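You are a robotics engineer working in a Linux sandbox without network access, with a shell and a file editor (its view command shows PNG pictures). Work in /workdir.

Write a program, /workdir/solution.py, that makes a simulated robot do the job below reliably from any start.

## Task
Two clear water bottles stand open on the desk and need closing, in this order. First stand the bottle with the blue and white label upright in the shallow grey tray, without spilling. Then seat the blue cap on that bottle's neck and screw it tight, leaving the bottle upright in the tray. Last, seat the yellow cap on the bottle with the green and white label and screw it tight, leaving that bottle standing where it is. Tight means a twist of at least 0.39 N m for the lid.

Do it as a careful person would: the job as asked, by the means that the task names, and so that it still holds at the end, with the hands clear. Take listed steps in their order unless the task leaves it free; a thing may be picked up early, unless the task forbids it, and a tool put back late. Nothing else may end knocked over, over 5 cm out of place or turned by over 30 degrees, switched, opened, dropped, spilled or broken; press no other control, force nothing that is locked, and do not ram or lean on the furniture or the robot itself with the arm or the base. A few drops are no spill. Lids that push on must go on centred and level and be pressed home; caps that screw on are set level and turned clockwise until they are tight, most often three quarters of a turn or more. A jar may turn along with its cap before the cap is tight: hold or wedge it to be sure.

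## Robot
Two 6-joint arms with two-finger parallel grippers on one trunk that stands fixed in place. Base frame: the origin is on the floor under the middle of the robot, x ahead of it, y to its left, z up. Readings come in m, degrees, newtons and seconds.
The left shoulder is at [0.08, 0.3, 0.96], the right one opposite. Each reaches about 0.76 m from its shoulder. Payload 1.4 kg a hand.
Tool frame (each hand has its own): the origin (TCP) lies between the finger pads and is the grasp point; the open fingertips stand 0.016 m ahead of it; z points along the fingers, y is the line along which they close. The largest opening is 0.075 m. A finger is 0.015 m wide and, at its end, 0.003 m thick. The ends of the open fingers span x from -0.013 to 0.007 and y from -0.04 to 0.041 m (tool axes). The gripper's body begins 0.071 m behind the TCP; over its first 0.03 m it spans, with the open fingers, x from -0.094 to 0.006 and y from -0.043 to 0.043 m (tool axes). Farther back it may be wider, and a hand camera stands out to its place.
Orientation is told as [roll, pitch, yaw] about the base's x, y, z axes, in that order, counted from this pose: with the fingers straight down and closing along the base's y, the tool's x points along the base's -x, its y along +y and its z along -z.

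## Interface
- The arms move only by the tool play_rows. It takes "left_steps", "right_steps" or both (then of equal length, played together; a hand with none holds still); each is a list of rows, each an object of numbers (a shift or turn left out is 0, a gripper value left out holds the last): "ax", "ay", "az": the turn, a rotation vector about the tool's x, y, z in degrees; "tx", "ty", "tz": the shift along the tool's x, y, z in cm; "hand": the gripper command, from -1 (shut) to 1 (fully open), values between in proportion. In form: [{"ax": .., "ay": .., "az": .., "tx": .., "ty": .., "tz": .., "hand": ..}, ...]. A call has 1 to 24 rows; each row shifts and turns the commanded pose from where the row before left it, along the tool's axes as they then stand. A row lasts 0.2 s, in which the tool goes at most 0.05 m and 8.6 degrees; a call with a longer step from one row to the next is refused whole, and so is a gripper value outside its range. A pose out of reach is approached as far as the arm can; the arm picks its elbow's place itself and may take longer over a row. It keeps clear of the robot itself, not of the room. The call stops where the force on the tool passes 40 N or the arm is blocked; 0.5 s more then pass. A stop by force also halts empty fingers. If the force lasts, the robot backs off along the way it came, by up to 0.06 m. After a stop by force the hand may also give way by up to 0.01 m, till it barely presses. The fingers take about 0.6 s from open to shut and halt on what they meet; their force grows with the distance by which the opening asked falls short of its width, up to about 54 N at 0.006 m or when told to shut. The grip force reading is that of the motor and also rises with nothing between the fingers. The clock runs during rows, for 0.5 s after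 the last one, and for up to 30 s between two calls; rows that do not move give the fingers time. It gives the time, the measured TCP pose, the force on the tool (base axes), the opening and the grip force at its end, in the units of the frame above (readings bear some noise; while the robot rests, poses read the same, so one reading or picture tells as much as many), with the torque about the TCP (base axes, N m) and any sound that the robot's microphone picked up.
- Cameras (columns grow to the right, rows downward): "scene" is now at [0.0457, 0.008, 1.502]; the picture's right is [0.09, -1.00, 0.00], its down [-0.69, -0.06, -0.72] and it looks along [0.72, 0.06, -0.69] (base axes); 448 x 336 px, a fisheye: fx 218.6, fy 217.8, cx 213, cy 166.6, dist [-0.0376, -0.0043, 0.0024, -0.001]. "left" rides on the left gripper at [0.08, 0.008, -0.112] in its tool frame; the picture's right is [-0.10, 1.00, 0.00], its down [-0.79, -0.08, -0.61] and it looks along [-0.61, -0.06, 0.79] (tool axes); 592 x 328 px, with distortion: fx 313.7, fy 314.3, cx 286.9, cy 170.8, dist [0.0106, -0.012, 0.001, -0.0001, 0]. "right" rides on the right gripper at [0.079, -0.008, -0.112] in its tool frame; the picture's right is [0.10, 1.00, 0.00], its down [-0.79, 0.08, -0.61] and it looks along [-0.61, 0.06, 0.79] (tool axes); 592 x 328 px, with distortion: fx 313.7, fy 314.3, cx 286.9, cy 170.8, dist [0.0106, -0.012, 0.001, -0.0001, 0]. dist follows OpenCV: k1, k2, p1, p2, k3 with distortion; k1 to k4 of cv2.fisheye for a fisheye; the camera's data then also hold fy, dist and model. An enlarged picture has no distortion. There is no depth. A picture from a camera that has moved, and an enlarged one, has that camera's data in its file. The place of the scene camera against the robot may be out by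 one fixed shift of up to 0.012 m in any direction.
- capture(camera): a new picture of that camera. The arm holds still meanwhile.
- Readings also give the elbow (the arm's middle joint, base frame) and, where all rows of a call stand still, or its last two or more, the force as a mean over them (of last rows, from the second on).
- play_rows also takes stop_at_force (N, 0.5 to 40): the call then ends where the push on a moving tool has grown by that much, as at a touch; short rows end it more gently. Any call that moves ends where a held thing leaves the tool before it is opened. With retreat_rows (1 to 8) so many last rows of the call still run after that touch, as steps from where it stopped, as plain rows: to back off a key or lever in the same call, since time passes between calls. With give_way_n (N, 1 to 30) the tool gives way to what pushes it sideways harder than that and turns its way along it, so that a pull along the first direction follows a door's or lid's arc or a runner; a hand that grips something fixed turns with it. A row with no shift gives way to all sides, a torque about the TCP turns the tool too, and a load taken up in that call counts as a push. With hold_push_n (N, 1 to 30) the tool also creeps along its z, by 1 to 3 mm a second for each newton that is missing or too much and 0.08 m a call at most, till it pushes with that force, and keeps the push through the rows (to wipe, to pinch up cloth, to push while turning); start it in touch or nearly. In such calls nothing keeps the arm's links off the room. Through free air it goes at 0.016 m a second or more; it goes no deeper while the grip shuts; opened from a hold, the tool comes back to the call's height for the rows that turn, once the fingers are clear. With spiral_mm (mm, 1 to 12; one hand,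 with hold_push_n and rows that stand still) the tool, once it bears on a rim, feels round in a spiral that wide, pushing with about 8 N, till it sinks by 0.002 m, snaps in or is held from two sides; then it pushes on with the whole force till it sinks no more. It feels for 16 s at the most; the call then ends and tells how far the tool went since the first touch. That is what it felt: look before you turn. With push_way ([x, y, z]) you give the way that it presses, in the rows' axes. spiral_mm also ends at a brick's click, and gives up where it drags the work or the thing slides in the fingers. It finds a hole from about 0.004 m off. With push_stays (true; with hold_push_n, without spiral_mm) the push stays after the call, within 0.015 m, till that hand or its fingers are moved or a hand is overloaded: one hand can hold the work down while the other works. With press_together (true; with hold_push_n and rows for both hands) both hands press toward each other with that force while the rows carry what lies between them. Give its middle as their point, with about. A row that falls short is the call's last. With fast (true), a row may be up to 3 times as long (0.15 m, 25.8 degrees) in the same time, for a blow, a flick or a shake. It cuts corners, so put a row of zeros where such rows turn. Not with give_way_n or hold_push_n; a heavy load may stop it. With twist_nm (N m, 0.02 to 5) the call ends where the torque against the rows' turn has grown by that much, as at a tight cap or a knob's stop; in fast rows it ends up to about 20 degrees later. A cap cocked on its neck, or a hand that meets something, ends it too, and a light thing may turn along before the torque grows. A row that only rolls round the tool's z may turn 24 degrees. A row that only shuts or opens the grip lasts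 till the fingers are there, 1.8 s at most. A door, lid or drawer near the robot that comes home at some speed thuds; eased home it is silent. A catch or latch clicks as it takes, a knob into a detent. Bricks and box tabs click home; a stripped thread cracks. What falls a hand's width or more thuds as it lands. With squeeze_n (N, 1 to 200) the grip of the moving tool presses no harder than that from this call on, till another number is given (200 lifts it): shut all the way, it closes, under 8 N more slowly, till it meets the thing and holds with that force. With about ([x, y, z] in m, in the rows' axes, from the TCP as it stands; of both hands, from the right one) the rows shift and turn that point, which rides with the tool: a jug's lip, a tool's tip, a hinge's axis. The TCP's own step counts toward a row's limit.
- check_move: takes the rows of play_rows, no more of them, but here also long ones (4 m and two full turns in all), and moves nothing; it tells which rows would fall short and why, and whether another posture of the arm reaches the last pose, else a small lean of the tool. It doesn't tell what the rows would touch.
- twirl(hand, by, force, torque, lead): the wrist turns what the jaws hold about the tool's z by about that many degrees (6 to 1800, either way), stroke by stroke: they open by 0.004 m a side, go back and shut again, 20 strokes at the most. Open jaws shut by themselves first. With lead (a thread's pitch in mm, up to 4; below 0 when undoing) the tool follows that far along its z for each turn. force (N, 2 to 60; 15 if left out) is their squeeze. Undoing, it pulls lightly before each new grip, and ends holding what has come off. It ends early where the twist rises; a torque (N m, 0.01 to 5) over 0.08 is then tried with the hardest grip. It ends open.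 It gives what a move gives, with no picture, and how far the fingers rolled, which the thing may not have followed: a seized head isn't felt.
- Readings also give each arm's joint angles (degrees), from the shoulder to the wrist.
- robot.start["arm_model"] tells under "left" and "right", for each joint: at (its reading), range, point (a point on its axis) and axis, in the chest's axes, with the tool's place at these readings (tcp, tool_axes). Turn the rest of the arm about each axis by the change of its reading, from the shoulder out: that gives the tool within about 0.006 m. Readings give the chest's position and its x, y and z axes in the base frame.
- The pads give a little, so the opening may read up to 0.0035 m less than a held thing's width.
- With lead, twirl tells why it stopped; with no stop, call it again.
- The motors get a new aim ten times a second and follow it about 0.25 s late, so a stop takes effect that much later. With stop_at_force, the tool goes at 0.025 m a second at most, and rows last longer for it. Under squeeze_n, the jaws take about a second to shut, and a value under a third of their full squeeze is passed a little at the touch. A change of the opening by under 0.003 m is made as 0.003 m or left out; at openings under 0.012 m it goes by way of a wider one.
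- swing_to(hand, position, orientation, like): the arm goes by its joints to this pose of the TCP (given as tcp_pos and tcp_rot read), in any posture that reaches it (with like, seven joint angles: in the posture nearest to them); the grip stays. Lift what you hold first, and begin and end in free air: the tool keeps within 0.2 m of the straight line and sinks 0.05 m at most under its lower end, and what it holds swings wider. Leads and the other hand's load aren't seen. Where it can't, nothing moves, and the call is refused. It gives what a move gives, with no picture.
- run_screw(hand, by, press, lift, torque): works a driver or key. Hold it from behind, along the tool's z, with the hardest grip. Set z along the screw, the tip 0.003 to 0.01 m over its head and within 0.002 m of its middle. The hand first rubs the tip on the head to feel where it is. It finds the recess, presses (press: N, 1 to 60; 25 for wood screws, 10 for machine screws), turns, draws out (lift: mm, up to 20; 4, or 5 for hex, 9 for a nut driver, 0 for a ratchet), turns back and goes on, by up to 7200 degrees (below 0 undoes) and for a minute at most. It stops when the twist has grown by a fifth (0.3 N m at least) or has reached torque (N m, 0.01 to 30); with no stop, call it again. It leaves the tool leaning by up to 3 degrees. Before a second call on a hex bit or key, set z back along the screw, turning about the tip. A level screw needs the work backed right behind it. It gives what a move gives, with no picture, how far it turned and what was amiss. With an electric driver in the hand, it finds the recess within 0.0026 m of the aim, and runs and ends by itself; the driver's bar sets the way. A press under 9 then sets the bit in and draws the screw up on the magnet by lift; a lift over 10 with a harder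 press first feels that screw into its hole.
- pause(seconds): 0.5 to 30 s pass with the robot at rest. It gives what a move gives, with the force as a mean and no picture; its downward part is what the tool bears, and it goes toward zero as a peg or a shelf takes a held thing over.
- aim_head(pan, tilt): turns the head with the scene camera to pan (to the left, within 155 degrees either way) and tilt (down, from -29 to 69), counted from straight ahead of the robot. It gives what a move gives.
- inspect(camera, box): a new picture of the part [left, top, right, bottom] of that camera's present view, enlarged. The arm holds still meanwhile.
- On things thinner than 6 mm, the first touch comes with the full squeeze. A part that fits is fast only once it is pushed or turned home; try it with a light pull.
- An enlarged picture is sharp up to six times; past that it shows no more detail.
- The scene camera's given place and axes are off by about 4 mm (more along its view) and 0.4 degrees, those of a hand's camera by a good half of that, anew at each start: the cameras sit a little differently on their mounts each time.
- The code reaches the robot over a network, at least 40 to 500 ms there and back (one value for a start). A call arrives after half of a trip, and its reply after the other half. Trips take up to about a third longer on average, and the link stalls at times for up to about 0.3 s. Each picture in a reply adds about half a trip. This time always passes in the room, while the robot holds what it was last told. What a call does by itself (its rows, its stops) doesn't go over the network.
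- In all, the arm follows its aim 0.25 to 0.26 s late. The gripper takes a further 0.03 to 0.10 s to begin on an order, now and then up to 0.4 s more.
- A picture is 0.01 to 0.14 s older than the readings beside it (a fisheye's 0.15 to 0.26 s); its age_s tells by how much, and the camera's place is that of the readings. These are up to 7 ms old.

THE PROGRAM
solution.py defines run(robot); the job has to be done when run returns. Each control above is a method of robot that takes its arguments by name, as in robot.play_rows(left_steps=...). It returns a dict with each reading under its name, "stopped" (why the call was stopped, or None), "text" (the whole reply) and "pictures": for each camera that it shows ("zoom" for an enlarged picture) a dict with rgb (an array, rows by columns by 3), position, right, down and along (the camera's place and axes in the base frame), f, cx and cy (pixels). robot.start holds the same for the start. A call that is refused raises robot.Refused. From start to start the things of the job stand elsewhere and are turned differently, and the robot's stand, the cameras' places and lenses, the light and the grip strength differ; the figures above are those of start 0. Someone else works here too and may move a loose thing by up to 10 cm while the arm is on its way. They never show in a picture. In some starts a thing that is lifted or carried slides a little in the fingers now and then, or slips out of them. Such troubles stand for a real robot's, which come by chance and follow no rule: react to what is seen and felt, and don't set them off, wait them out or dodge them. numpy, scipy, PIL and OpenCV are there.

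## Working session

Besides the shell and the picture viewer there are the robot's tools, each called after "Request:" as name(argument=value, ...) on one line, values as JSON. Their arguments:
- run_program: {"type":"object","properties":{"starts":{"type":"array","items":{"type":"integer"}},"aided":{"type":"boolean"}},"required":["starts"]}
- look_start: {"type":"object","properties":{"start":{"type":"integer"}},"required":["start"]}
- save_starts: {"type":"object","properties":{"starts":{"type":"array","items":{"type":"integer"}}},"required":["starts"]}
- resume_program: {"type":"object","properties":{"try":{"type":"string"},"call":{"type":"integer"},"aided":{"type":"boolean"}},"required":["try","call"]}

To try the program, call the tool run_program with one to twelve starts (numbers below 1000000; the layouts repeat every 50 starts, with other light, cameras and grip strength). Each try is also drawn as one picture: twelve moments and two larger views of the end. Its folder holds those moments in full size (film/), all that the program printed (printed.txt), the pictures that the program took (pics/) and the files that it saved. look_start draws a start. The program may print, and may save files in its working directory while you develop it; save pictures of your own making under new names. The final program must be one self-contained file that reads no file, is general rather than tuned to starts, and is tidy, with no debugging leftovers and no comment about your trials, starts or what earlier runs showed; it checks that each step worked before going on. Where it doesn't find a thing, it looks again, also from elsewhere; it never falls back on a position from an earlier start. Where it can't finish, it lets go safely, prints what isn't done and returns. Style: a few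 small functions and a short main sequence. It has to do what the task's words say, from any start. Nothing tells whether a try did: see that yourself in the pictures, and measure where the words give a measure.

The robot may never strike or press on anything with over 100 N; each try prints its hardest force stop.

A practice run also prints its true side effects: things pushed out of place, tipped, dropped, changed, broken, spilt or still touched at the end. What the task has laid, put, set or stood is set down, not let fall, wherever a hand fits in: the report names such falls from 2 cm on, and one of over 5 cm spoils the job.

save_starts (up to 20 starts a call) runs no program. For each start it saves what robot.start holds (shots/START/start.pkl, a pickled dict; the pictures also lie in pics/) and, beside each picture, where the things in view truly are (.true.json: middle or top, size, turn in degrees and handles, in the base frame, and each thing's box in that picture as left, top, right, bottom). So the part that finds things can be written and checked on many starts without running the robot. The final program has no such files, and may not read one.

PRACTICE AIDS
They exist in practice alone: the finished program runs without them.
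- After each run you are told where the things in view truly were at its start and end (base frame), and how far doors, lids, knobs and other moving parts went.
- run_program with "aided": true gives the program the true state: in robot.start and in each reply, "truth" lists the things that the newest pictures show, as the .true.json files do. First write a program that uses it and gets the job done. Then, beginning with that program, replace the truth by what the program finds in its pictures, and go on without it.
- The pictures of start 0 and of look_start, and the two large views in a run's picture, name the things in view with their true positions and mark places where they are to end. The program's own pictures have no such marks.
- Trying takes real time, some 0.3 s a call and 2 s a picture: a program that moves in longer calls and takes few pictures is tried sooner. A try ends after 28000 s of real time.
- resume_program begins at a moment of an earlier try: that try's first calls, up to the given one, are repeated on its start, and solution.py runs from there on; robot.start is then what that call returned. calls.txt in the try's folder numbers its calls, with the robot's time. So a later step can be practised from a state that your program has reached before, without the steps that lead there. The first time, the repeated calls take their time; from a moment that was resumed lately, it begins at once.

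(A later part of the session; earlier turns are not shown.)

```bash
cd /workdir; cat > lay.py <<'E'
import json,pickle,glob,numpy as np
for s in range(30):
    T={}
    seen=[]
    for c in ['scene','left','right']:
        for t in json.load(open(f'shots/{s}/pics/000_{c}.true.json'))['things']:
            if 'centre' in t:
                k=(t['name'],tuple(t['centre']))
                if k not in seen:
                    seen.append(k); T.setdefault(t['name'],[]).append(t)
    d=pickle.load(open(f'shots/{s}/start.pkl','rb'))
    print(s,d['head pan, tilt'],d['chest position'], d['left_tcp_pos'],d['pictures']['scene']['rgb'].shape,d['pictures']['left']['rgb'].shape)
    for n in T:
        if n in('water bottle','lid','grey battery tray') or s<1 or n not in ('green practice board','steel board holder','soldering iron','soldering iron rest','top desk drawer'):
            for t in T[n]: print('    ',n,t['centre'],t.get('size'),t.get('yaw'),t.get('foot_top_z'))
E
python3 lay.py
python3 -c "
from PIL import Image
W=Image.new('RGB',(448*4,336*3))
for s in range(12):
    W.paste(Image.open(f'shots/{s}/pics/000_scene.png'),(448*(s%4),336*(s//4)))
W.save('m.png')"
```

```text
0 [5.0, 43.6] [-0.0, 0.0, 0.9601] [0.3982, 0.303, 0.8865] (336, 448, 3) (328, 592, 3)
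     water bottle [0.607, 0.088, 0.866] [0.064, 0.064, 0.213] -7.0 [0.76, 0.973]
     water bottle [0.53, 0.276, 0.866] [0.064, 0.064, 0.213] -46.0 [0.76, 0.973]
     grey battery tray [0.53, -0.16, 0.766] [0.15, 0.08, 0.012] 0.0 [0.76, 0.772]
     lid [0.63, -0.24, 0.766] [0.032, 0.032, 0.013] -90.0 [0.76, 0.773]
     green practice board [0.745, -0.085, 0.774] [0.06, 0.04, 0.005] -90.0 [0.772, 0.777]
     steel board holder [0.745, -0.085, 0.767] [0.08, 0.06, 0.015] -90.0 [0.76, 0.775]
     soldering iron [0.811, -0.205, 0.799] [0.173, 0.018, 0.018] -90.0 [0.789, 0.809]
     soldering iron rest [0.81, -0.19, 0.783] [0.15, 0.055, 0.047] -90.0 [0.76, 0.807]
     top desk drawer [0.635, -0.569, 0.618] None None None
1 [-11.2, 35.2] [0.0003, -0.0001, 0.9601] [0.3972, 0.2994, 0.8858] (336, 448, 3) (328, 592, 3)
     water bottle [0.494, -0.066, 0.866] [0.064, 0.064, 0.213] 19.0 [0.76, 0.973]
     water bottle [0.398, 0.071, 0.866] [0.064, 0.064, 0.213] 153.0 [0.76, 0.973]
     lid [0.53, -0.24, 0.766] [0.032, 0.032, 0.013] -90.0 [0.76, 0.773]
     lid [0.53, 0.23, 0.766] [0.032, 0.032, 0.013] -90.0 [0.76, 0.773]
     grey battery tray [0.43, -0.16, 0.766] [0.15, 0.08, 0.012] 0.0 [0.76, 0.772]
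     transistor bag [0.657, 0.5, 0.765] None None None
     test button [0.676, 0.088, 0.78] None None None
     yellow battery tester [0.695, 0.105, 0.774] [0.085, 0.075, 0.029] -94.0 [0.76, 0.789]
     experiment board [0.75, 0.31, 0.78] [0.24, 0.16, 0.04] -87.0 [0.76, 0.8]
     kitchen scale tare button [0.674, -0.575, 0.779] None None None
2 [10.7, 51.2] [0.0001, -0.0001, 0.96] [0.3939, 0.3003, 0.8876] (336, 448, 3) (328, 592, 3)
     water bottle [0.576, -0.053, 0.866] [0.064, 0.064, 0.213] -98.0 [0.76, 0.973]
     water bottle [0.523, 0.037, 0.866] [0.064, 0.064, 0.213] 158.0 [0.76, 0.973]
     grey battery tray [0.48, -0.21, 0.766] [0.15, 0.08, 0.012] 0.0 [0.76, 0.772]
     lid [0.58, -0.29, 0.766] [0.032, 0.032, 0.013] -90.0 [0.76, 0.773]
     yellow bell button [0.752, 0.223, 0.779] None None None
     experiment board [0.8, 0.26, 0.78] [0.24, 0.16, 0.04] -87.0 [0.76, 0.8]
     yellow battery tester [0.745, 0.055, 0.774] [0.085, 0.075, 0.029] -94.0 [0.76, 0.789]
3 [-3.5, 49.9] [-0.0, -0.0, 0.96] [0.3059, 0.3004, 0.8849] (336, 448, 3) (328, 592, 3)
     water bottle [0.575, 0.022, 0.866] [0.064, 0.064, 0.213] -130.0 [0.76, 0.973]
     water bottle [0.453, 0.296, 0.866] [0.064, 0.064, 0.213] 95.0 [0.76, 0.973]
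     grey battery tray [0.48, -0.16, 0.766] [0.15, 0.08, 0.012] 0.0 [0.76, 0.772]
     lid [0.58, -0.24, 0.766] [0.032, 0.032, 0.013] -90.0 [0.76, 0.773]
     lid [0.58, 0.23, 0.766] [0.032, 0.032, 0.013] -90.0 [0.76, 0.773]
     empty white reel [0.635, -0.645, 0.772] [0.05, 0.05, 0.024] -70.0 [0.76, 0.784]
     kitchen scale tare button [0.724, -0.575, 0.779] None None None
4 [4.2, 36.5] [-0.0, -0.0, 0.96] [0.3068, 0.2979, 0.8846] (336, 448, 3) (328, 592, 3)
     water bottle [0.633, 0.148, 0.866] [0.064, 0.064, 0.213] 75.0 [0.76, 0.973]
     water bottle [0.505, 0.327, 0.866] [0.064, 0.064, 0.213] -41.0 [0.76, 0.973]
     grey battery tray [0.48, -0.11, 0.766] [0.15, 0.08, 0.012] 0.0 [0.76, 0.772]
     lid [0.58, -0.19, 0.766] [0.032, 0.032, 0.013] -90.0 [0.76, 0.773]
     lid [0.58, 0.28, 0.766] [0.032, 0.032, 0.013] -90.0 [0.76, 0.773]
     empty white reel [0.635, -0.595, 0.772] [0.05, 0.05, 0.024] -70.0 [0.76, 0.784]
5 [-13.6, 68.8] [-0.0001, -0.0, 0.96] [0.3934, 0.3026, 0.8885] (336, 448, 3) (328, 592, 3)
     water bottle [0.519, 0.035, 0.866] [0.064, 0.064, 0.213] 66.0 [0.76, 0.973]
     water bottle [0.422, 0.062, 0.866] [0.064, 0.064, 0.213] 104.0 [0.76, 0.973]
     lid [0.53, -0.24, 0.766] [0.032, 0.032, 0.013] -90.0 [0.76, 0.773]
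     lid [0.53, 0.23, 0.766] [0.032, 0.032, 0.013] -90.0 [0.76, 0.773]
     grey battery tray [0.43, -0.16, 0.766] [0.15, 0.08, 0.012] 0.0 [0.76, 0.772]
     yellow bell button [0.702, 0.273, 0.779] None None None
     test button [0.676, 0.088, 0.78] None None None
     experiment board [0.75, 0.31, 0.78] [0.24, 0.16, 0.04] -87.0 [0.76, 0.8]
     yellow battery tester [0.695, 0.105, 0.774] [0.085, 0.075, 0.029] -94.0 [0.76, 0.789]
     kitchen scale tare button [0.674, -0.575, 0.779] None None None
6 [11.6, 62.7] [-0.0, -0.0001, 0.96] [0.3933, 0.2983, 0.8904] (336, 448, 3) (328, 592, 3)
     water bottle [0.442, -0.001, 0.866] [0.064, 0.064, 0.213] 105.0 [0.76, 0.973]
     water bottle [0.393, 0.115, 0.866] [0.064, 0.064, 0.213] -27.0 [0.76, 0.973]
     lid [0.48, -0.29, 0.766] [0.032, 0.032, 0.013] -90.0 [0.76, 0.773]
     lid [0.48, 0.18, 0.766] [0.032, 0.032, 0.013] -90.0 [0.76, 0.773]
     grey battery tray [0.38, -0.21, 0.766] [0.15, 0.08, 0.012] 0.0 [0.76, 0.772]
     motor switch [0.643, 0.319, 0.782] None None None
     board power switch [0.641, 0.357, 0.782] None None None
     servo dial [0.652, 0.27, 0.79] None None None
     yellow bell button [0.652, 0.223, 0.779] None None None
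     transistor bag [0.607, 0.45, 0.765] None None None
     experiment board [0.7, 0.26, 0.78] [0.24, 0.16, 0.04] -87.0 [0.76, 0.8]
7 [24.3, 55.0] [0.0002, 0.0002, 0.96] [0.3061, 0.3004, 0.8857] (336, 448, 3) (328, 592, 3)
     water bottle [0.505, 0.068, 0.866] [0.064, 0.064, 0.213] 39.0 [0.76, 0.973]
     water bottle [0.457, 0.325, 0.866] [0.064, 0.064, 0.213] -19.0 [0.76, 0.973]
     lid [0.53, -0.19, 0.766] [0.032, 0.032, 0.013] -90.0 [0.76, 0.773]
     lid [0.53, 0.28, 0.766] [0.032, 0.032, 0.013] -90.0 [0.76, 0.773]
     grey battery tray [0.43, -0.11, 0.766] [0.15, 0.08, 0.012] 0.0 [0.76, 0.772]
     empty white reel [0.585, -0.595, 0.772] [0.05, 0.05, 0.024] -70.0 [0.76, 0.784]
     test button [0.676, 0.138, 0.78] None None None
     kitchen scale [0.76, -0.47, 0.769] [0.17, 0.22, 0.018] -90.0 [0.76, 0.778]
     yellow battery tester [0.695, 0.155, 0.774] [0.085, 0.075, 0.029] -94.0 [0.76, 0.789]
     soldering iron lead [0.823, -0.284, 0.766] None None None
8 [-5.0, 51.9] [-0.0001, 0.0001, 0.9599] [0.305, 0.298, 0.8849] (336, 448, 3) (328, 592, 3)
     water bottle [0.535, -0.001, 0.866] [0.064, 0.064, 0.213] -100.0 [0.76, 0.973]
     water bottle [0.428, 0.276, 0.866] [0.064, 0.064, 0.213] -39.0 [0.76, 0.973]
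     grey battery tray [0.43, -0.11, 0.766] [0.15, 0.08, 0.012] 0.0 [0.76, 0.772]
     lid [0.53, 0.28, 0.766] [0.032, 0.032, 0.013] -90.0 [0.76, 0.773]
     empty white reel [0.585, -0.595, 0.772] [0.05, 0.05, 0.024] -70.0 [0.76, 0.784]
     kitchen scale [0.76, -0.47, 0.769] [0.17, 0.22, 0.018] -90.0 [0.76, 0.778]
     yellow battery tester [0.695, 0.155, 0.774] [0.085, 0.075, 0.029] -94.0 [0.76, 0.789]
     soldering iron lead [0.823, -0.284, 0.766] None None None
9 [-28.3, 52.8] [0.0, 0.0001, 0.9599] [0.3971, 0.3001, 0.8851] (336, 448, 3) (328, 592, 3)
     water bottle [0.552, 0.018, 0.866] [0.064, 0.064, 0.213] -92.0 [0.76, 0.973]
     water bottle [0.414, 0.086, 0.866] [0.064, 0.064, 0.213] 80.0 [0.76, 0.973]
     lid [0.48, -0.24, 0.766] [0.032, 0.032, 0.013] -90.0 [0.76, 0.773]
     lid [0.48, 0.23, 0.766] [0.032, 0.032, 0.013] -90.0 [0.76, 0.773]
     grey battery tray [0.38, -0.16, 0.766] [0.15, 0.08, 0.012] 0.0 [0.76, 0.772]
     servo dial [0.652, 0.32, 0.79] None None None
     motor switch [0.643, 0.369, 0.782] None None None
     yellow bell button [0.652, 0.273, 0.779] None None None
     transistor bag [0.607, 0.5, 0.765] None None None
     experiment board [0.7, 0.31, 0.78] [0.24, 0.16, 0.04] -87.0 [0.76, 0.8]
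     yellow battery tester [0.645, 0.105, 0.774] [0.085, 0.075, 0.029] -94.0 [0.76, 0.789]
10 [3.5, 50.9] [-0.0001, 0.0, 0.96] [0.3973, 0.2994, 0.8852] (336, 448, 3) (328, 592, 3)
     water bottle [0.528, 0.018, 0.866] [0.064, 0.064, 0.213] -109.0 [0.76, 0.973]
     water bottle [0.409, 0.076, 0.866] [0.064, 0.064, 0.213] 144.0 [0.76, 0.973]
     lid [0.53, 0.28, 0.766] [0.032, 0.032, 0.013] -90.0 [0.76, 0.773]
     grey battery tray [0.43, -0.11, 0.766] [0.15, 0.08, 0.012] 0.0 [0.76, 0.772]
     test button [0.676, 0.138, 0.78] None None None
     yellow battery tester [0.695, 0.155, 0.774] [0.085, 0.075, 0.029] -94.0 [0.76, 0.789]
     empty white reel [0.585, -0.595, 0.772] [0.05, 0.05, 0.024] -70.0 [0.76, 0.784]
     experiment board [0.75, 0.36, 0.78] [0.24, 0.16, 0.04] -87.0 [0.76, 0.8]
     transistor bag [0.657, 0.55, 0.765] None None None
     kitchen scale [0.76, -0.47, 0.769] [0.17, 0.22, 0.018] -90.0 [0.76, 0.778]
11 [-10.3, 58.2] [0.0001, 0.0, 0.9599] [0.3981, 0.3002, 0.885] (336, 448, 3) (328, 592, 3)
     water bottle [0.481, -0.023, 0.866] [0.064, 0.064, 0.213] -4.0 [0.76, 0.973]
     water bottle [0.433, 0.071, 0.866] [0.064, 0.064, 0.213] -39.0 [0.76, 0.973]
     lid [0.53, 0.28, 0.766] [0.032, 0.032, 0.013] -90.0 [0.76, 0.773]
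     grey battery tray [0.43, -0.11, 0.766] [0.15, 0.08, 0.012] 0.0 [0.76, 0.772]
     test button [0.676, 0.138, 0.78] None None None
     yellow battery tester [0.695, 0.155, 0.774] [0.085, 0.075, 0.029] -94.0 [0.76, 0.789]
     empty white reel [0.585, -0.595, 0.772] [0.05, 0.05, 0.024] -70.0 [0.76, 0.784]
     experiment board [0.75, 0.36, 0.78] [0.24, 0.16, 0.04] -87.0 [0.76, 0.8]
     transistor bag [0.657, 0.55, 0.765] None None None
     kitchen scale [0.76, -0.47, 0.769] [0.17, 0.22, 0.018] -90.0 [0.76, 0.778]
12 [17.5, 68.8] [0.0003, 0.0, 0.9601] [0.3984, 0.3007, 0.8848] (336, 448, 3) (328, 592, 3)
     water bottle [0.53, 0.104, 0.866] [0.064, 0.064, 0.213] 22.0 [0.76, 0.973]
     water bottle [0.41, 0.178, 0.866] [0.064, 0.064, 0.213] 123.0 [0.76, 0.973]
     lid [0.53, -0.24, 0.766] [0.032, 0.032, 0.013] -90.0 [0.76, 0.773]
     lid [0.53, 0.23, 0.766] [0.032, 0.032, 0.013] -90.0 [0.76, 0.773]
     grey battery tray [0.43, -0.16, 0.766] [0.15, 0.08, 0.012] 0.0 [0.76, 0.772]
     yellow bell button [0.702, 0.273, 0.779] None None None
     transistor bag [0.657, 0.5, 0.765] None None None
     test button [0.676, 0.088, 0.78] None None None
     experiment board [0.75, 0.31, 0.78] [0.24, 0.16, 0.04] -87.0 [0.76, 0.8]
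     yellow battery tester [0.695, 0.105, 0.774] [0.085, 0.075, 0.029] -94.0 [0.76, 0.789]
13 [-13.4, 66.3] [0.0, -0.0001, 0.96] [0.3976, 0.2993, 0.8851] (336, 448, 3) (328, 592, 3)
     water bottle [0.512, -0.049, 0.866] [0.064, 0.064, 0.213] 171.0 [0.76, 0.973]
     water bottle [0.355, 0.204, 0.866] [0.064, 0.064, 0.213] -16.0 [0.76, 0.973]
     lid [0.48, -0.29, 0.766] [0.032, 0.032, 0.013] -90.0 [0.76, 0.773]
     lid [0.48, 0.18, 0.766] [0.032, 0.032, 0.013] -90.0 [0.76, 0.773]
     grey battery tray [0.38, -0.21, 0.766] [0.15, 0.08, 0.012] 0.0 [0.76, 0.772]
     board power switch [0.641, 0.357, 0.782] None None None
     servo dial [0.652, 0.27, 0.79] None None None
     transistor bag [0.607, 0.45, 0.765] None None None
     yellow bell button [0.652, 0.223, 0.779] None None None
     experiment board [0.7, 0.26, 0.78] [0.24, 0.16, 0.04] -87.0 [0.76, 0.8]
     blue nine volt battery [0.747, 0.361, 0.801] [0.026, 0.018, 0.048] -87.0 [0.776, 0.825]
14 [1.7, 42.5] [-0.0001, 0.0002, 0.9599] [0.3981, 0.3005, 0.8861] (336, 448, 3) (328, 592, 3)
     water bottle [0.459, 0.002, 0.866] [0.064, 0.064, 0.213] 50.0 [0.76, 0.973]
     water bottle [0.377, 0.14, 0.866] [0.064, 0.064, 0.213] 104.0 [0.76, 0.973]
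     lid [0.53, 0.28, 0.766] [0.032, 0.032, 0.013] -90.0 [0.76, 0.773]
     lid [0.53, -0.19, 0.766] [0.032, 0.032, 0.013] -90.0 [0.76, 0.773]
     grey battery tray [0.43, -0.11, 0.766] [0.15, 0.08, 0.012] 0.0 [0.76, 0.772]
     yellow battery tester [0.695, 0.155, 0.774] [0.085, 0.075, 0.029] -94.0 [0.76, 0.789]
     empty white reel [0.585, -0.595, 0.772] [0.05, 0.05, 0.024] -70.0 [0.76, 0.784]
     experiment board [0.75, 0.36, 0.78] [0.24, 0.16, 0.04] -87.0 [0.76, 0.8]
     transistor bag [0.657, 0.55, 0.765] None None None
     kitchen scale [0.76, -0.47, 0.769] [0.17, 0.22, 0.018] -90.0 [0.76, 0.778]
15 [30.1, 37.5] [-0.0, 0.0001, 0.96] [0.3989, 0.3025, 0.8858] (336, 448, 3) (328, 592, 3)
     water bottle [0.553, 0.033, 0.866] [0.064, 0.064, 0.213] -1.0 [0.76, 0.973]
     water bottle [0.481, 0.178, 0.866] [0.064, 0.064, 0.213] 164.0 [0.76, 0.973]
     lid [0.58, 0.28, 0.766] [0.032, 0.032, 0.013] -90.0 [0.76, 0.773]
     lid [0.58, -0.19, 0.766] [0.032, 0.032, 0.013] -90.0 [0.76, 0.773]
     grey battery tray [0.48, -0.11, 0.766] [0.15, 0.08, 0.012] 0.0 [0.76, 0.772]
     test button [0.726, 0.138, 0.78] None None None
     yellow battery tester [0.745, 0.155, 0.774] [0.085, 0.075, 0.029] -94.0 [0.76, 0.789]
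     empty white reel [0.635, -0.595, 0.772] [0.05, 0.05, 0.024] -70.0 [0.76, 0.784]
     experiment board [0.8, 0.36, 0.78] [0.24, 0.16, 0.04] -87.0 [0.76, 0.8]
16 [-1.1, 49.4] [-0.0001, -0.0001, 0.9601] [0.4994, 0.2989, 0.8931] (336, 448, 3) (328, 592, 3)
     water bottle [0.469, 0.127, 0.866] [0.064, 0.064, 0.213] 67.0 [0.76, 0.973]
     water bottle [0.401, 0.251, 0.866] [0.064, 0.064, 0.213] 144.0 [0.76, 0.973]
     lid [0.48, 0.23, 0.766] [0.032, 0.032, 0.013] -90.0 [0.76, 0.773]
     lid [0.48, -0.24, 0.766] [0.032, 0.032, 0.013] -90.0 [0.76, 0.773]
     servo dial [0.652, 0.32, 0.79] None None None
     grey battery tray [0.38, -0.16, 0.766] [0.15, 0.08, 0.012] 0.0 [0.76, 0.772]
     yellow bell button [0.652, 0.273, 0.779] None None None
     motor switch [0.643, 0.369, 0.782] None None None
     experiment board [0.7, 0.31, 0.78] [0.24, 0.16, 0.04] -87.0 [0.76, 0.8]
     transistor bag [0.607, 0.5, 0.765] None None None
     test button [0.626, 0.088, 0.78] None None None
     yellow battery tester [0.645, 0.105, 0.774] [0.085, 0.075, 0.029] -94.0 [0.76, 0.789]
     servo arm [0.755, 0.285, 0.798] None None None
     yellow propeller [0.75, 0.22, 0.806] None None None
17 [21.3, 68.8] [0.0, -0.0001, 0.9599] [0.3975, 0.299, 0.8852] (336, 448, 3) (328, 592, 3)
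     water bottle [0.54, 0.011, 0.866] [0.064, 0.064, 0.213] -35.0 [0.76, 0.973]
     water bottle [0.512, 0.148, 0.866] [0.064, 0.064, 0.213] -45.0 [0.76, 0.973]
     lid [0.53, -0.24, 0.766] [0.032, 0.032, 0.013] -90.0 [0.76, 0.773]
     lid [0.53, 0.23, 0.766] [0.032, 0.032, 0.013] -90.0 [0.76, 0.773]
     grey battery tray [0.43, -0.16, 0.766] [0.15, 0.08, 0.012] 0.0 [0.76, 0.772]
     yellow bell button [0.702, 0.273, 0.779] None None None
     transistor bag [0.657, 0.5, 0.765] None None None
     test button [0.676, 0.088, 0.78] None None None
     yellow battery tester [0.695, 0.105, 0.774] [0.085, 0.075, 0.029] -94.0 [0.76, 0.789]
     experiment board [0.75, 0.31, 0.78] [0.24, 0.16, 0.04] -87.0 [0.76, 0.8]
18 [11.3, 38.4] [-0.0, -0.0001, 0.9601] [0.3984, 0.3009, 0.8856] (336, 448, 3) (328, 592, 3)
     water bottle [0.593, 0.069, 0.866] [0.064, 0.064, 0.213] 55.0 [0.76, 0.973]
     water bottle [0.409, 0.14, 0.866] [0.064, 0.064, 0.213] 0.0 [0.76, 0.973]
     grey battery tray [0.43, -0.16, 0.766] [0.15, 0.08, 0.012] 0.0 [0.76, 0.772]
     lid [0.53, -0.24, 0.766] [0.032, 0.032, 0.013] -90.0 [0.76, 0.773]
     lid [0.53, 0.23, 0.766] [0.032, 0.032, 0.013] -90.0 [0.76, 0.773]
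     transistor bag [0.657, 0.5, 0.765] None None None
     test button [0.676, 0.088, 0.78] None None None
     experiment board [0.75, 0.31, 0.78] [0.24, 0.16, 0.04] -87.0 [0.76, 0.8]
     yellow battery tester [0.695, 0.105, 0.774] [0.085, 0.075, 0.029] -94.0 [0.76, 0.789]
     kitchen scale tare button [0.674, -0.575, 0.779] None None None
19 [-12.2, 44.7] [0.0002, 0.0, 0.9599] [0.399, 0.3011, 0.8846] (336, 448, 3) (328, 592, 3)
     water bottle [0.551, -0.043, 0.866] [0.064, 0.064, 0.213] 34.0 [0.76, 0.973]
     water bottle [0.517, 0.146, 0.866] [0.064, 0.064, 0.213] 69.0 [0.76, 0.973]
     lid [0.53, -0.24, 0.766] [0.032, 0.032, 0.013] -90.0 [0.76, 0.773]
     lid [0.53, 0.23, 0.766] [0.032, 0.032, 0.013] -90.0 [0.76, 0.773]
     grey battery tray [0.43, -0.16, 0.766] [0.15, 0.08, 0.012] 0.0 [0.76, 0.772]
     transistor bag [0.657, 0.5, 0.765] None None None
     experiment board [0.75, 0.31, 0.78] [0.24, 0.16, 0.04] -87.0 [0.76, 0.8]
     yellow battery tester [0.695, 0.105, 0.774] [0.085, 0.075, 0.029] -94.0 [0.76, 0.789]
     empty white reel [0.585, -0.645, 0.772] [0.05, 0.05, 0.024] -70.0 [0.76, 0.784]
     blue nine volt battery [0.797, 0.411, 0.801] [0.026, 0.018, 0.048] -87.0 [0.776, 0.825]
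20 [-7.1, 66.5] [0.0, -0.0001, 0.9601] [0.3962, 0.2979, 0.8882] (336, 448, 3) (328, 592, 3)
     water bottle [0.606, -0.034, 0.866] [0.064, 0.064, 0.213] 142.0 [0.76, 0.973]
     water bottle [0.5, 0.018, 0.866] [0.064, 0.064, 0.213] -45.0 [0.76, 0.973]
     grey battery tray [0.48, -0.21, 0.766] [0.15, 0.08, 0.012] 0.0 [0.76, 0.772]
     lid [0.58, -0.29, 0.766] [0.032, 0.032, 0.013] -90.0 [0.76, 0.773]
     lid [0.58, 0.18, 0.766] [0.032, 0.032, 0.013] -90.0 [0.76, 0.773]
     yellow bell button [0.752, 0.223, 0.779] None None None
     experiment board [0.8, 0.26, 0.78] [0.24, 0.16, 0.04] -87.0 [0.76, 0.8]
     yellow battery tester [0.745, 0.055, 0.774] [0.085, 0.075, 0.029] -94.0 [0.76, 0.789]
21 [-27.7, 60.1] [-0.0, 0.0, 0.9602] [0.398, 0.2966, 0.8861] (336, 448, 3) (328, 592, 3)
     water bottle [0.58, 0.105, 0.866] [0.064, 0.064, 0.213] 59.0 [0.76, 0.973]
     water bottle [0.44, 0.163, 0.866] [0.064, 0.064, 0.213] 63.0 [0.76, 0.973]
     grey battery tray [0.48, -0.16, 0.766] [0.15, 0.08, 0.012] 0.0 [0.76, 0.772]
     lid [0.58, -0.24, 0.766] [0.032, 0.032, 0.013] -90.0 [0.76, 0.773]
     lid [0.58, 0.23, 0.766] [0.032, 0.032, 0.013] -90.0 [0.76, 0.773]
     test button [0.726, 0.088, 0.78] None None None
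     yellow battery tester [0.745, 0.105, 0.774] [0.085, 0.075, 0.029] -94.0 [0.76, 0.789]
     experiment board [0.8, 0.31, 0.78] [0.24, 0.16, 0.04] -87.0 [0.76, 0.8]
     empty white reel [0.635, -0.645, 0.772] [0.05, 0.05, 0.024] -70.0 [0.76, 0.784]
22 [27.9, 68.8] [-0.0001, -0.0001, 0.96] [0.3976, 0.3017, 0.885] (336, 448, 3) (328, 592, 3)
     water bottle [0.593, 0.037, 0.866] [0.064, 0.064, 0.213] -162.0 [0.76, 0.973]
     water bottle [0.457, 0.13, 0.866] [0.064, 0.064, 0.213] 67.0 [0.76, 0.973]
     grey battery tray [0.48, -0.16, 0.766] [0.15, 0.08, 0.012] 0.0 [0.76, 0.772]
     lid [0.58, -0.24, 0.766] [0.032, 0.032, 0.013] -90.0 [0.76, 0.773]
     lid [0.58, 0.23, 0.766] [0.032, 0.032, 0.013] -90.0 [0.76, 0.773]
     transistor bag [0.707, 0.5, 0.765] None None None
     test button [0.726, 0.088, 0.78] None None None
     yellow battery tester [0.745, 0.105, 0.774] [0.085, 0.075, 0.029] -94.0 [0.76, 0.789]
     experiment board [0.8, 0.31, 0.78] [0.24, 0.16, 0.04] -87.0 [0.76, 0.8]
     empty white reel [0.635, -0.645, 0.772] [0.05, 0.05, 0.024] -70.0 [0.76, 0.784]
23 [15.0, 47.3] [0.0001, -0.0, 0.9601] [0.3982, 0.3016, 0.8854] (336, 448, 3) (328, 592, 3)
     water bottle [0.477, 0.015, 0.866] [0.064, 0.064, 0.213] 166.0 [0.76, 0.973]
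     water bottle [0.449, 0.147, 0.866] [0.064, 0.064, 0.213] 46.0 [0.76, 0.973]
     lid [0.48, 0.28, 0.766] [0.032, 0.032, 0.013] -90.0 [0.76, 0.773]
     lid [0.48, -0.19, 0.766] [0.032, 0.032, 0.013] -90.0 [0.76, 0.773]
     grey battery tray [0.38, -0.11, 0.766] [0.15, 0.08, 0.012] 0.0 [0.76, 0.772]
     yellow battery tester [0.645, 0.155, 0.774] [0.085, 0.075, 0.029] -94.0 [0.76, 0.789]
     experiment board [0.7, 0.36, 0.78] [0.24, 0.16, 0.04] -87.0 [0.76, 0.8]
     empty white reel [0.535, -0.595, 0.772] [0.05, 0.05, 0.024] -70.0 [0.76, 0.784]
     transistor bag [0.607, 0.55, 0.765] None None None
     kitchen scale [0.71, -0.47, 0.769] [0.17, 0.22, 0.018] -90.0 [0.76, 0.778]
24 [10.1, 68.8] [-0.0002, -0.0001, 0.96] [0.3937, 0.3023, 0.8925] (336, 448, 3) (328, 592, 3)
     water bottle [0.565, 0.019, 0.866] [0.064, 0.064, 0.213] -64.0 [0.76, 0.973]
     water bottle [0.401, 0.19, 0.866] [0.064, 0.064, 0.213] 3.0 [0.76, 0.973]
     lid [0.53, -0.24, 0.766] [0.032, 0.032, 0.013] -90.0 [0.76, 0.773]
     lid [0.53, 0.23, 0.766] [0.032, 0.032, 0.013] -90.0 [0.76, 0.773]
     grey battery tray [0.43, -0.16, 0.766] [0.15, 0.08, 0.012] 0.0 [0.76, 0.772]
     transistor bag [0.657, 0.5, 0.765] None None None
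     test button [0.676, 0.088, 0.78] None None None
     experiment board [0.75, 0.31, 0.78] [0.24, 0.16, 0.04] -87.0 [0.76, 0.8]
     yellow battery tester [0.695, 0.105, 0.774] [0.085, 0.075, 0.029] -94.0 [0.76, 0.789]
     kitchen scale tare button [0.674, -0.575, 0.779] None None None
25 [-26.1, 55.0] [0.0, -0.0001, 0.9601] [0.3985, 0.2985, 0.8854] (336, 448, 3) (328, 592, 3)
     water bottle [0.532, -0.059, 0.866] [0.064, 0.064, 0.213] 57.0 [0.76, 0.973]
     water bottle [0.498, 0.084, 0.866] [0.064, 0.064, 0.213] -78.0 [0.76, 0.973]
     lid [0.53, -0.24, 0.766] [0.032, 0.032, 0.013] -90.0 [0.76, 0.773]
     lid [0.53, 0.23, 0.766] [0.032, 0.032, 0.013] -90.0 [0.76, 0.773]
     grey battery tray [0.43, -0.16, 0.766] [0.15, 0.08, 0.012] 0.0 [0.76, 0.772]
     yellow bell button [0.702, 0.273, 0.779] None None None
     transistor bag [0.657, 0.5, 0.765] None None None
     yellow battery tester [0.695, 0.105, 0.774] [0.085, 0.075, 0.029] -94.0 [0.76, 0.789]
     experiment board [0.75, 0.31, 0.78] [0.24, 0.16, 0.04] -87.0 [0.76, 0.8]
     blue nine volt battery [0.797, 0.411, 0.801] [0.026, 0.018, 0.048] -87.0 [0.776, 0.825]
     kitchen scale [0.76, -0.52, 0.769] [0.17, 0.22, 0.018] -90.0 [0.76, 0.778]
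     soldering iron lead [0.823, -0.334, 0.766] None None None
26 [-2.7, 57.9] [-0.0001, -0.0, 0.96] [0.4966, 0.2976, 0.8864] (336, 448, 3) (328, 592, 3)
     water bottle [0.539, 0.113, 0.866] [0.064, 0.064, 0.213] -82.0 [0.76, 0.973]
     water bottle [0.387, 0.245, 0.866] [0.064, 0.064, 0.213] 111.0 [0.76, 0.973]
     lid [0.53, 0.28, 0.766] [0.032, 0.032, 0.013] -90.0 [0.76, 0.773]
     lid [0.53, -0.19, 0.766] [0.032, 0.032, 0.013] -90.0 [0.76, 0.773]
     grey battery tray [0.43, -0.11, 0.766] [0.15, 0.08, 0.012] 0.0 [0.76, 0.772]
     yellow bell button [0.702, 0.323, 0.779] None None None
     servo dial [0.702, 0.37, 0.79] None None None
     test button [0.676, 0.138, 0.78] None None None
     yellow battery tester [0.695, 0.155, 0.774] [0.085, 0.075, 0.029] -94.0 [0.76, 0.789]
     experiment board [0.75, 0.36, 0.78] [0.24, 0.16, 0.04] -87.0 [0.76, 0.8]
     yellow propeller [0.8, 0.27, 0.806] None None None
     transistor bag [0.657, 0.55, 0.765] None None None
     empty white reel [0.585, -0.595, 0.772] [0.05, 0.05, 0.024] -70.0 [0.76, 0.784]
27 [-10.7, 68.8] [0.0001, -0.0001, 0.96] [0.3947, 0.3024, 0.8882] (336, 448, 3) (328, 592, 3)
     water bottle [0.512, -0.049, 0.866] [0.064, 0.064, 0.213] 112.0 [0.76, 0.973]
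     water bottle [0.482, 0.082, 0.866] [0.064, 0.064, 0.213] -28.0 [0.76, 0.973]
     lid [0.53, -0.24, 0.766] [0.032, 0.032, 0.013] -90.0 [0.76, 0.773]
     lid [0.53, 0.23, 0.766] [0.032, 0.032, 0.013] -90.0 [0.76, 0.773]
     grey battery tray [0.43, -0.16, 0.766] [0.15, 0.08, 0.012] 0.0 [0.76, 0.772]
     yellow bell button [0.702, 0.273, 0.779] None None None
     test button [0.676, 0.088, 0.78] None None None
     experiment board [0.75, 0.31, 0.78] [0.24, 0.16, 0.04] -87.0 [0.76, 0.8]
     yellow battery tester [0.695, 0.105, 0.774] [0.085, 0.075, 0.029] -94.0 [0.76, 0.789]
     kitchen scale tare button [0.674, -0.575, 0.779] None None None
28 [-16.8, 45.9] [-0.0, -0.0001, 0.9601] [0.3977, 0.3002, 0.8849] (336, 448, 3) (328, 592, 3)
     water bottle [0.585, 0.027, 0.866] [0.064, 0.064, 0.213] 62.0 [0.76, 0.973]
     water bottle [0.469, 0.058, 0.866] [0.064, 0.064, 0.213] 48.0 [0.76, 0.973]
     lid [0.58, 0.28, 0.766] [0.032, 0.032, 0.013] -90.0 [0.76, 0.773]
     grey battery tray [0.48, -0.11, 0.766] [0.15, 0.08, 0.012] 0.0 [0.76, 0.772]
     test button [0.726, 0.138, 0.78] None None None
     empty white reel [0.635, -0.595, 0.772] [0.05, 0.05, 0.024] -70.0 [0.76, 0.784]
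     yellow battery tester [0.745, 0.155, 0.774] [0.085, 0.075, 0.029] -94.0 [0.76, 0.789]
     transistor bag [0.707, 0.55, 0.765] None None None
     experiment board [0.8, 0.36, 0.78] [0.24, 0.16, 0.04] -87.0 [0.76, 0.8]
29 [-8.9, 60.0] [-0.0, -0.0, 0.9599] [0.3977, 0.3001, 0.8858] (336, 448, 3) (328, 592, 3)
     water bottle [0.555, 0.016, 0.866] [0.064, 0.064, 0.213] 179.0 [0.76, 0.973]
     water bottle [0.465, 0.113, 0.866] [0.064, 0.064, 0.213] 132.0 [0.76, 0.973]
     lid [0.48, -0.24, 0.766] [0.032, 0.032, 0.013] -90.0 [0.76, 0.773]
     lid [0.48, 0.23, 0.766] [0.032, 0.032, 0.013] -90.0 [0.76, 0.773]
     grey battery tray [0.38, -0.16, 0.766] [0.15, 0.08, 0.012] 0.0 [0.76, 0.772]
     motor switch [0.643, 0.369, 0.782] None None None
     yellow bell button [0.652, 0.273, 0.779] None None None
     transistor bag [0.607, 0.5, 0.765] None None None
     experiment board [0.7, 0.31, 0.78] [0.24, 0.16, 0.04] -87.0 [0.76, 0.8]
     yellow battery tester [0.645, 0.105, 0.774] [0.085, 0.075, 0.029] -94.0 [0.76, 0.789]
     kitchen scale tare button [0.624, -0.575, 0.779] None None None
```

View /workdir/m.png

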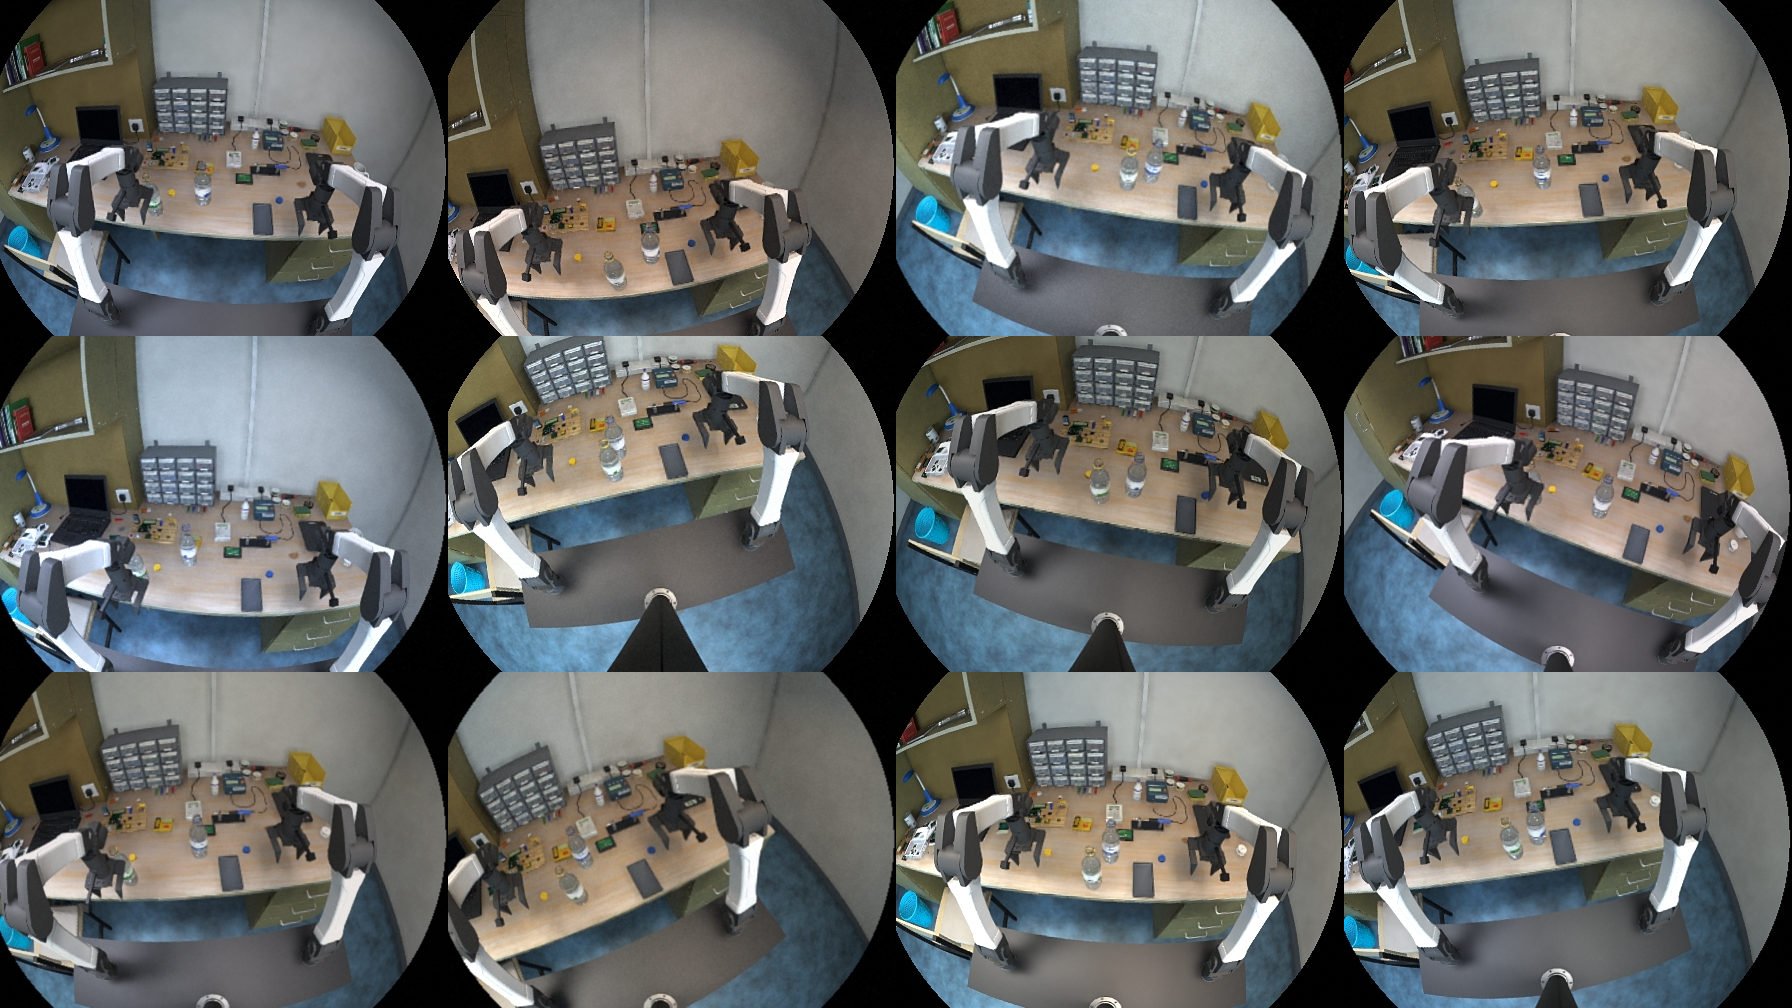

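```bash
mkdir -p /workdir/dev; cd /workdir; cat > dev/base.py <<'E'
import numpy as np
import cv2
from scipy.spatial.transform import Rotation as Rot
from scipy.optimize import least_squares

DOWN = np.diag([-1.0, 1.0, -1.0])
UP = np.array([0.0, 0.0, 1.0])


def rot_from_reading(rpy):
    return Rot.from_euler('xyz', rpy, degrees=True).as_matrix() @ DOWN


def turn(vec):
    return cv2.Rodrigues(np.asarray(vec, float))[0]


def rotvec(R):
    return Rot.from_matrix(R).as_rotvec()


def tool_rot(heading, lean):
    """Fingers lean from straight down towards the heading (degrees)."""
    return turn([0, 0, np.radians(heading)]) @ turn([0, -np.radians(lean), 0]) @ DOWN


class Cam:
    def __init__(self, pic):
        self.rgb = pic.get('rgb')
        self.pos = np.array(pic['position'], float)
        u, _, vt = np.linalg.svd(np.array([pic['right'], pic['down'], pic['along']], float).T)
        self.R = u @ vt
        self.K = np.array([[pic['f'], 0, pic['cx']], [0, pic.get('fy', pic['f']), pic['cy']], [0, 0, 1.0]])
        self.dist = np.array(pic['dist'], float) if pic.get('dist') is not None else np.zeros(5)
        self.fisheye = pic.get('model') == 'fisheye'

    def project(self, pts):
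        p = (np.asarray(pts, float).reshape(-1, 3) - self.pos) @ self.R
        z = np.zeros(3)
        f = cv2.fisheye.projectPoints if self.fisheye else cv2.projectPoints
        return f(p.reshape(-1, 1, 3), z, z, self.K, self.dist)[0].reshape(-1, 2)

    def rays(self, px):
        px = np.asarray(px, float).reshape(-1, 1, 2)
        f = cv2.fisheye.undistortPoints if self.fisheye else cv2.undistortPoints
        n = f(px, self.K, self.dist).reshape(-1, 2)
        d = np.c_[n, np.ones(len(n))] @ self.R.T
        return d / np.linalg.norm(d, axis=1)[:, None]

    def on_level(self, px, z):
        d = self.rays(px)
        return self.pos + d * ((z - self.pos[2]) / d[:, 2])[:, None]
E
cat > dev/chk_cam.py <<'E'
import sys; sys.path.insert(0,'dev')
from base import *
import json,pickle
np.set_printoptions(precision=2,suppress=True,linewidth=200)
def corners(t):
    s=np.array(t['size'])/2; R=turn([0,0,np.radians(t['yaw'])])
    return np.array([t['centre']+R@(s*[a,b,c]) for a in(-1,1) for b in(-1,1) for c in(-1,1)])
for s in range(8):
    d=pickle.load(open(f'shots/{s}/start.pkl','rb'))
    for c in ['scene','left','right']:
        cam=Cam(d['pictures'][c])
        for t in json.load(open(f'shots/{s}/pics/000_{c}.true.json'))['things']:
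            if 'box' in t and t['name'] in('lid','grey battery tray'):
                p=cam.project(corners(t)); b=np.r_[p.min(0),p.max(0)]
                print(s,c,t['name'],t['box'],np.array(t['box'])-b)
    print([ (d['pictures'][c]['f'],d['pictures'][c]['cx'],d['pictures'][c]['cy']) for c in ['scene','left','right']])
    for h in ['left','right']:
        R=rot_from_reading(d[h+'_tcp_rot']);cam=Cam(d['pictures'][h]);print(1000*R.T@(cam.pos-d[h+'_tcp_pos']),np.degrees(rotvec(R.T@cam.R)))
E
python3 dev/chk_cam.py
```

```text
0 scene grey battery tray [252, 203, 276, 236] [-2.51  0.31 -0.09  0.62]
0 right grey battery tray [358, 145, 493, 265] [ 3.94 10.43  4.22  8.  ]
0 right lid [305, 257, 333, 282] [ 3.03 12.54 -0.55 10.24]
[(218.6, 213.0, 166.6), (313.7, 286.9, 170.8), (313.7, 286.9, 170.8)]
[  79.62    7.38 -112.01] [-28.4  -31.4   91.62]
[  78.99   -7.92 -111.63] [-30.57 -27.71  81.  ]
1 scene lid [240, 240, 248, 247] [ 1.92  1.03  0.06 -1.17]
1 scene grey battery tray [217, 249, 247, 286] [ 1.37 -0.4   1.38 -0.82]
1 scene lid [126, 254, 135, 262] [0.62 0.46 1.17 0.09]
1 left lid [222, 184, 254, 213] [10.85 -0.16  3.09 -5.77]
1 right lid [315, 187, 348, 218] [ 1.14  3.41 -5.02 -0.32]
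1 right grey battery tray [388, 14, 543, 191] [ 10.78  -0.71 -17.04  -5.95]
[(218.6, 213.0, 166.6), (313.7, 286.9, 170.8), (313.7, 286.9, 170.8)]
[  79.09    8.05 -111.98] [-28.43 -31.42  91.79]
[  79.78   -7.79 -111.64] [-30.67 -27.71  81.08]
2 scene grey battery tray [281, 184, 303, 221] [ 1.35 -2.1   2.79 -1.37]
2 scene lid [304, 180, 312, 188] [ 0.99 -1.36  0.79 -2.12]
2 right grey battery tray [326, 77, 465, 222] [ 8.18 -5.71  9.99 -9.94]
2 right lid [271, 213, 300, 240] [  8.62  -6.07   5.32 -10.05]
[(218.6, 213.0, 166.6), (313.7, 286.9, 170.8), (313.7, 286.9, 170.8)]
[  80.13    8.09 -111.3 ] [-28.58 -31.36  91.67]
[  79.65   -7.9  -111.51] [-30.61 -27.71  81.07]
3 scene grey battery tray [234, 183, 261, 218] [0.94 1.76 2.27 1.77]
3 left lid [239, 275, 257, 298] [  0.4    5.35 -11.31   3.26]
3 right grey battery tray [361, 85, 512, 219] [ -0.43  -5.79   0.48 -16.62]
3 right lid [305, 213, 334, 240] [  0.09 -11.19  -5.57 -14.48]
[(218.6, 213.0, 166.6), (313.7, 286.9, 170.8), (313.7, 286.9, 170.8)]
[  79.05    7.63 -112.09] [-28.49 -31.37  91.79]
[  79.53   -7.88 -111.56] [-30.58 -27.79  81.12]
4 scene grey battery tray [240, 241, 265, 277] [-0.78  0.21  2.46  2.58]
4 scene lid [265, 234, 274, 243] [0.15 0.8  0.54 1.99]
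4 scene lid [154, 228, 162, 236] [ 0.19  1.39 -1.08  1.03]
4 left grey battery tray [-24, 250, 29, 313] [109.28  55.83   0.01  23.31]
4 left lid [288, 274, 310, 284] [ 5.93  8.39  0.26 -6.66]
4 right grey battery tray [430, 83, 589, 225] [ 23.17 -10.55  16.44 -11.24]
4 right lid [360, 219, 369, 243] [ 11.99  -5.93 -16.92 -11.86]
[(218.6, 213.0, 166.6), (313.7, 286.9, 170.8), (313.7, 286.9, 170.8)]
[  79.09    7.82 -111.96] [-28.45 -31.42  91.72]
[  79.51   -7.65 -111.7 ] [-30.62 -27.72  81.02]
5 scene lid [234, 98, 242, 105] [ 1.85  0.43 -0.2  -1.63]
5 scene grey battery tray [210, 107, 241, 144] [ 0.26 -0.51  0.4  -1.58]
5 scene lid [120, 121, 130, 130] [ 0.08 -0.93  1.67 -1.97]
5 left lid [217, 184, 242, 213] [ 7.77 -4.27 -6.37 -9.24]
5 right lid [308, 186, 340, 217] [ -5.93   2.02 -13.05  -1.79]
5 right grey battery tray [383, 21, 541, 197] [  5.69   5.78 -19.26  -0.64]
[(218.6, 213.0, 166.6), (313.7, 286.9, 170.8), (313.7, 286.9, 170.8)]
[  79.78    7.39 -112.36] [-28.41 -31.41  91.8 ]
[  79.18   -7.75 -111.69] [-30.56 -27.82  81.16]
6 scene lid [306, 155, 313, 164] [-0.33 -1.73 -1.71 -2.59]
6 scene grey battery tray [278, 159, 301, 200] [-1.53 -1.81 -1.07 -1.8 ]
6 left lid [146, 142, 185, 177] [ -1.33  -8.05 -10.34 -11.16]
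6 right lid [272, 144, 307, 180] [ 2.97  7.55 -2.26  2.81]
6 right grey battery tray [340, -2, 502, 152] [  2.61  85.98 -30.79   1.29]
[(218.6, 213.0, 166.6), (313.7, 286.9, 170.8), (313.7, 286.9, 170.8)]
[  79.75    7.92 -112.45] [-28.36 -31.28  91.75]
[  79.59   -8.14 -111.52] [-30.54 -27.65  81.04]
7 scene lid [312, 189, 320, 198] [ 1.48 -0.21  0.21 -1.77]
7 scene grey battery tray [278, 187, 307, 230] [ 1.34 -1.92  1.03 -0.65]
7 left grey battery tray [-24, 212, -9, 237] [153.91  59.38  -9.27 -27.85]
7 left lid [269, 240, 291, 264] [ -3.89  -0.46 -11.88  -4.05]
7 right grey battery tray [425, 9, 598, 177] [ -0.11 -20.97 -18.77 -26.55]
[(218.6, 213.0, 166.6), (313.7, 286.9, 170.8), (313.7, 286.9, 170.8)]
[  79.71    8.12 -112.14] [-28.45 -31.32  91.7 ]
[  79.47   -8.13 -111.51] [-30.54 -27.69  81.06]
```

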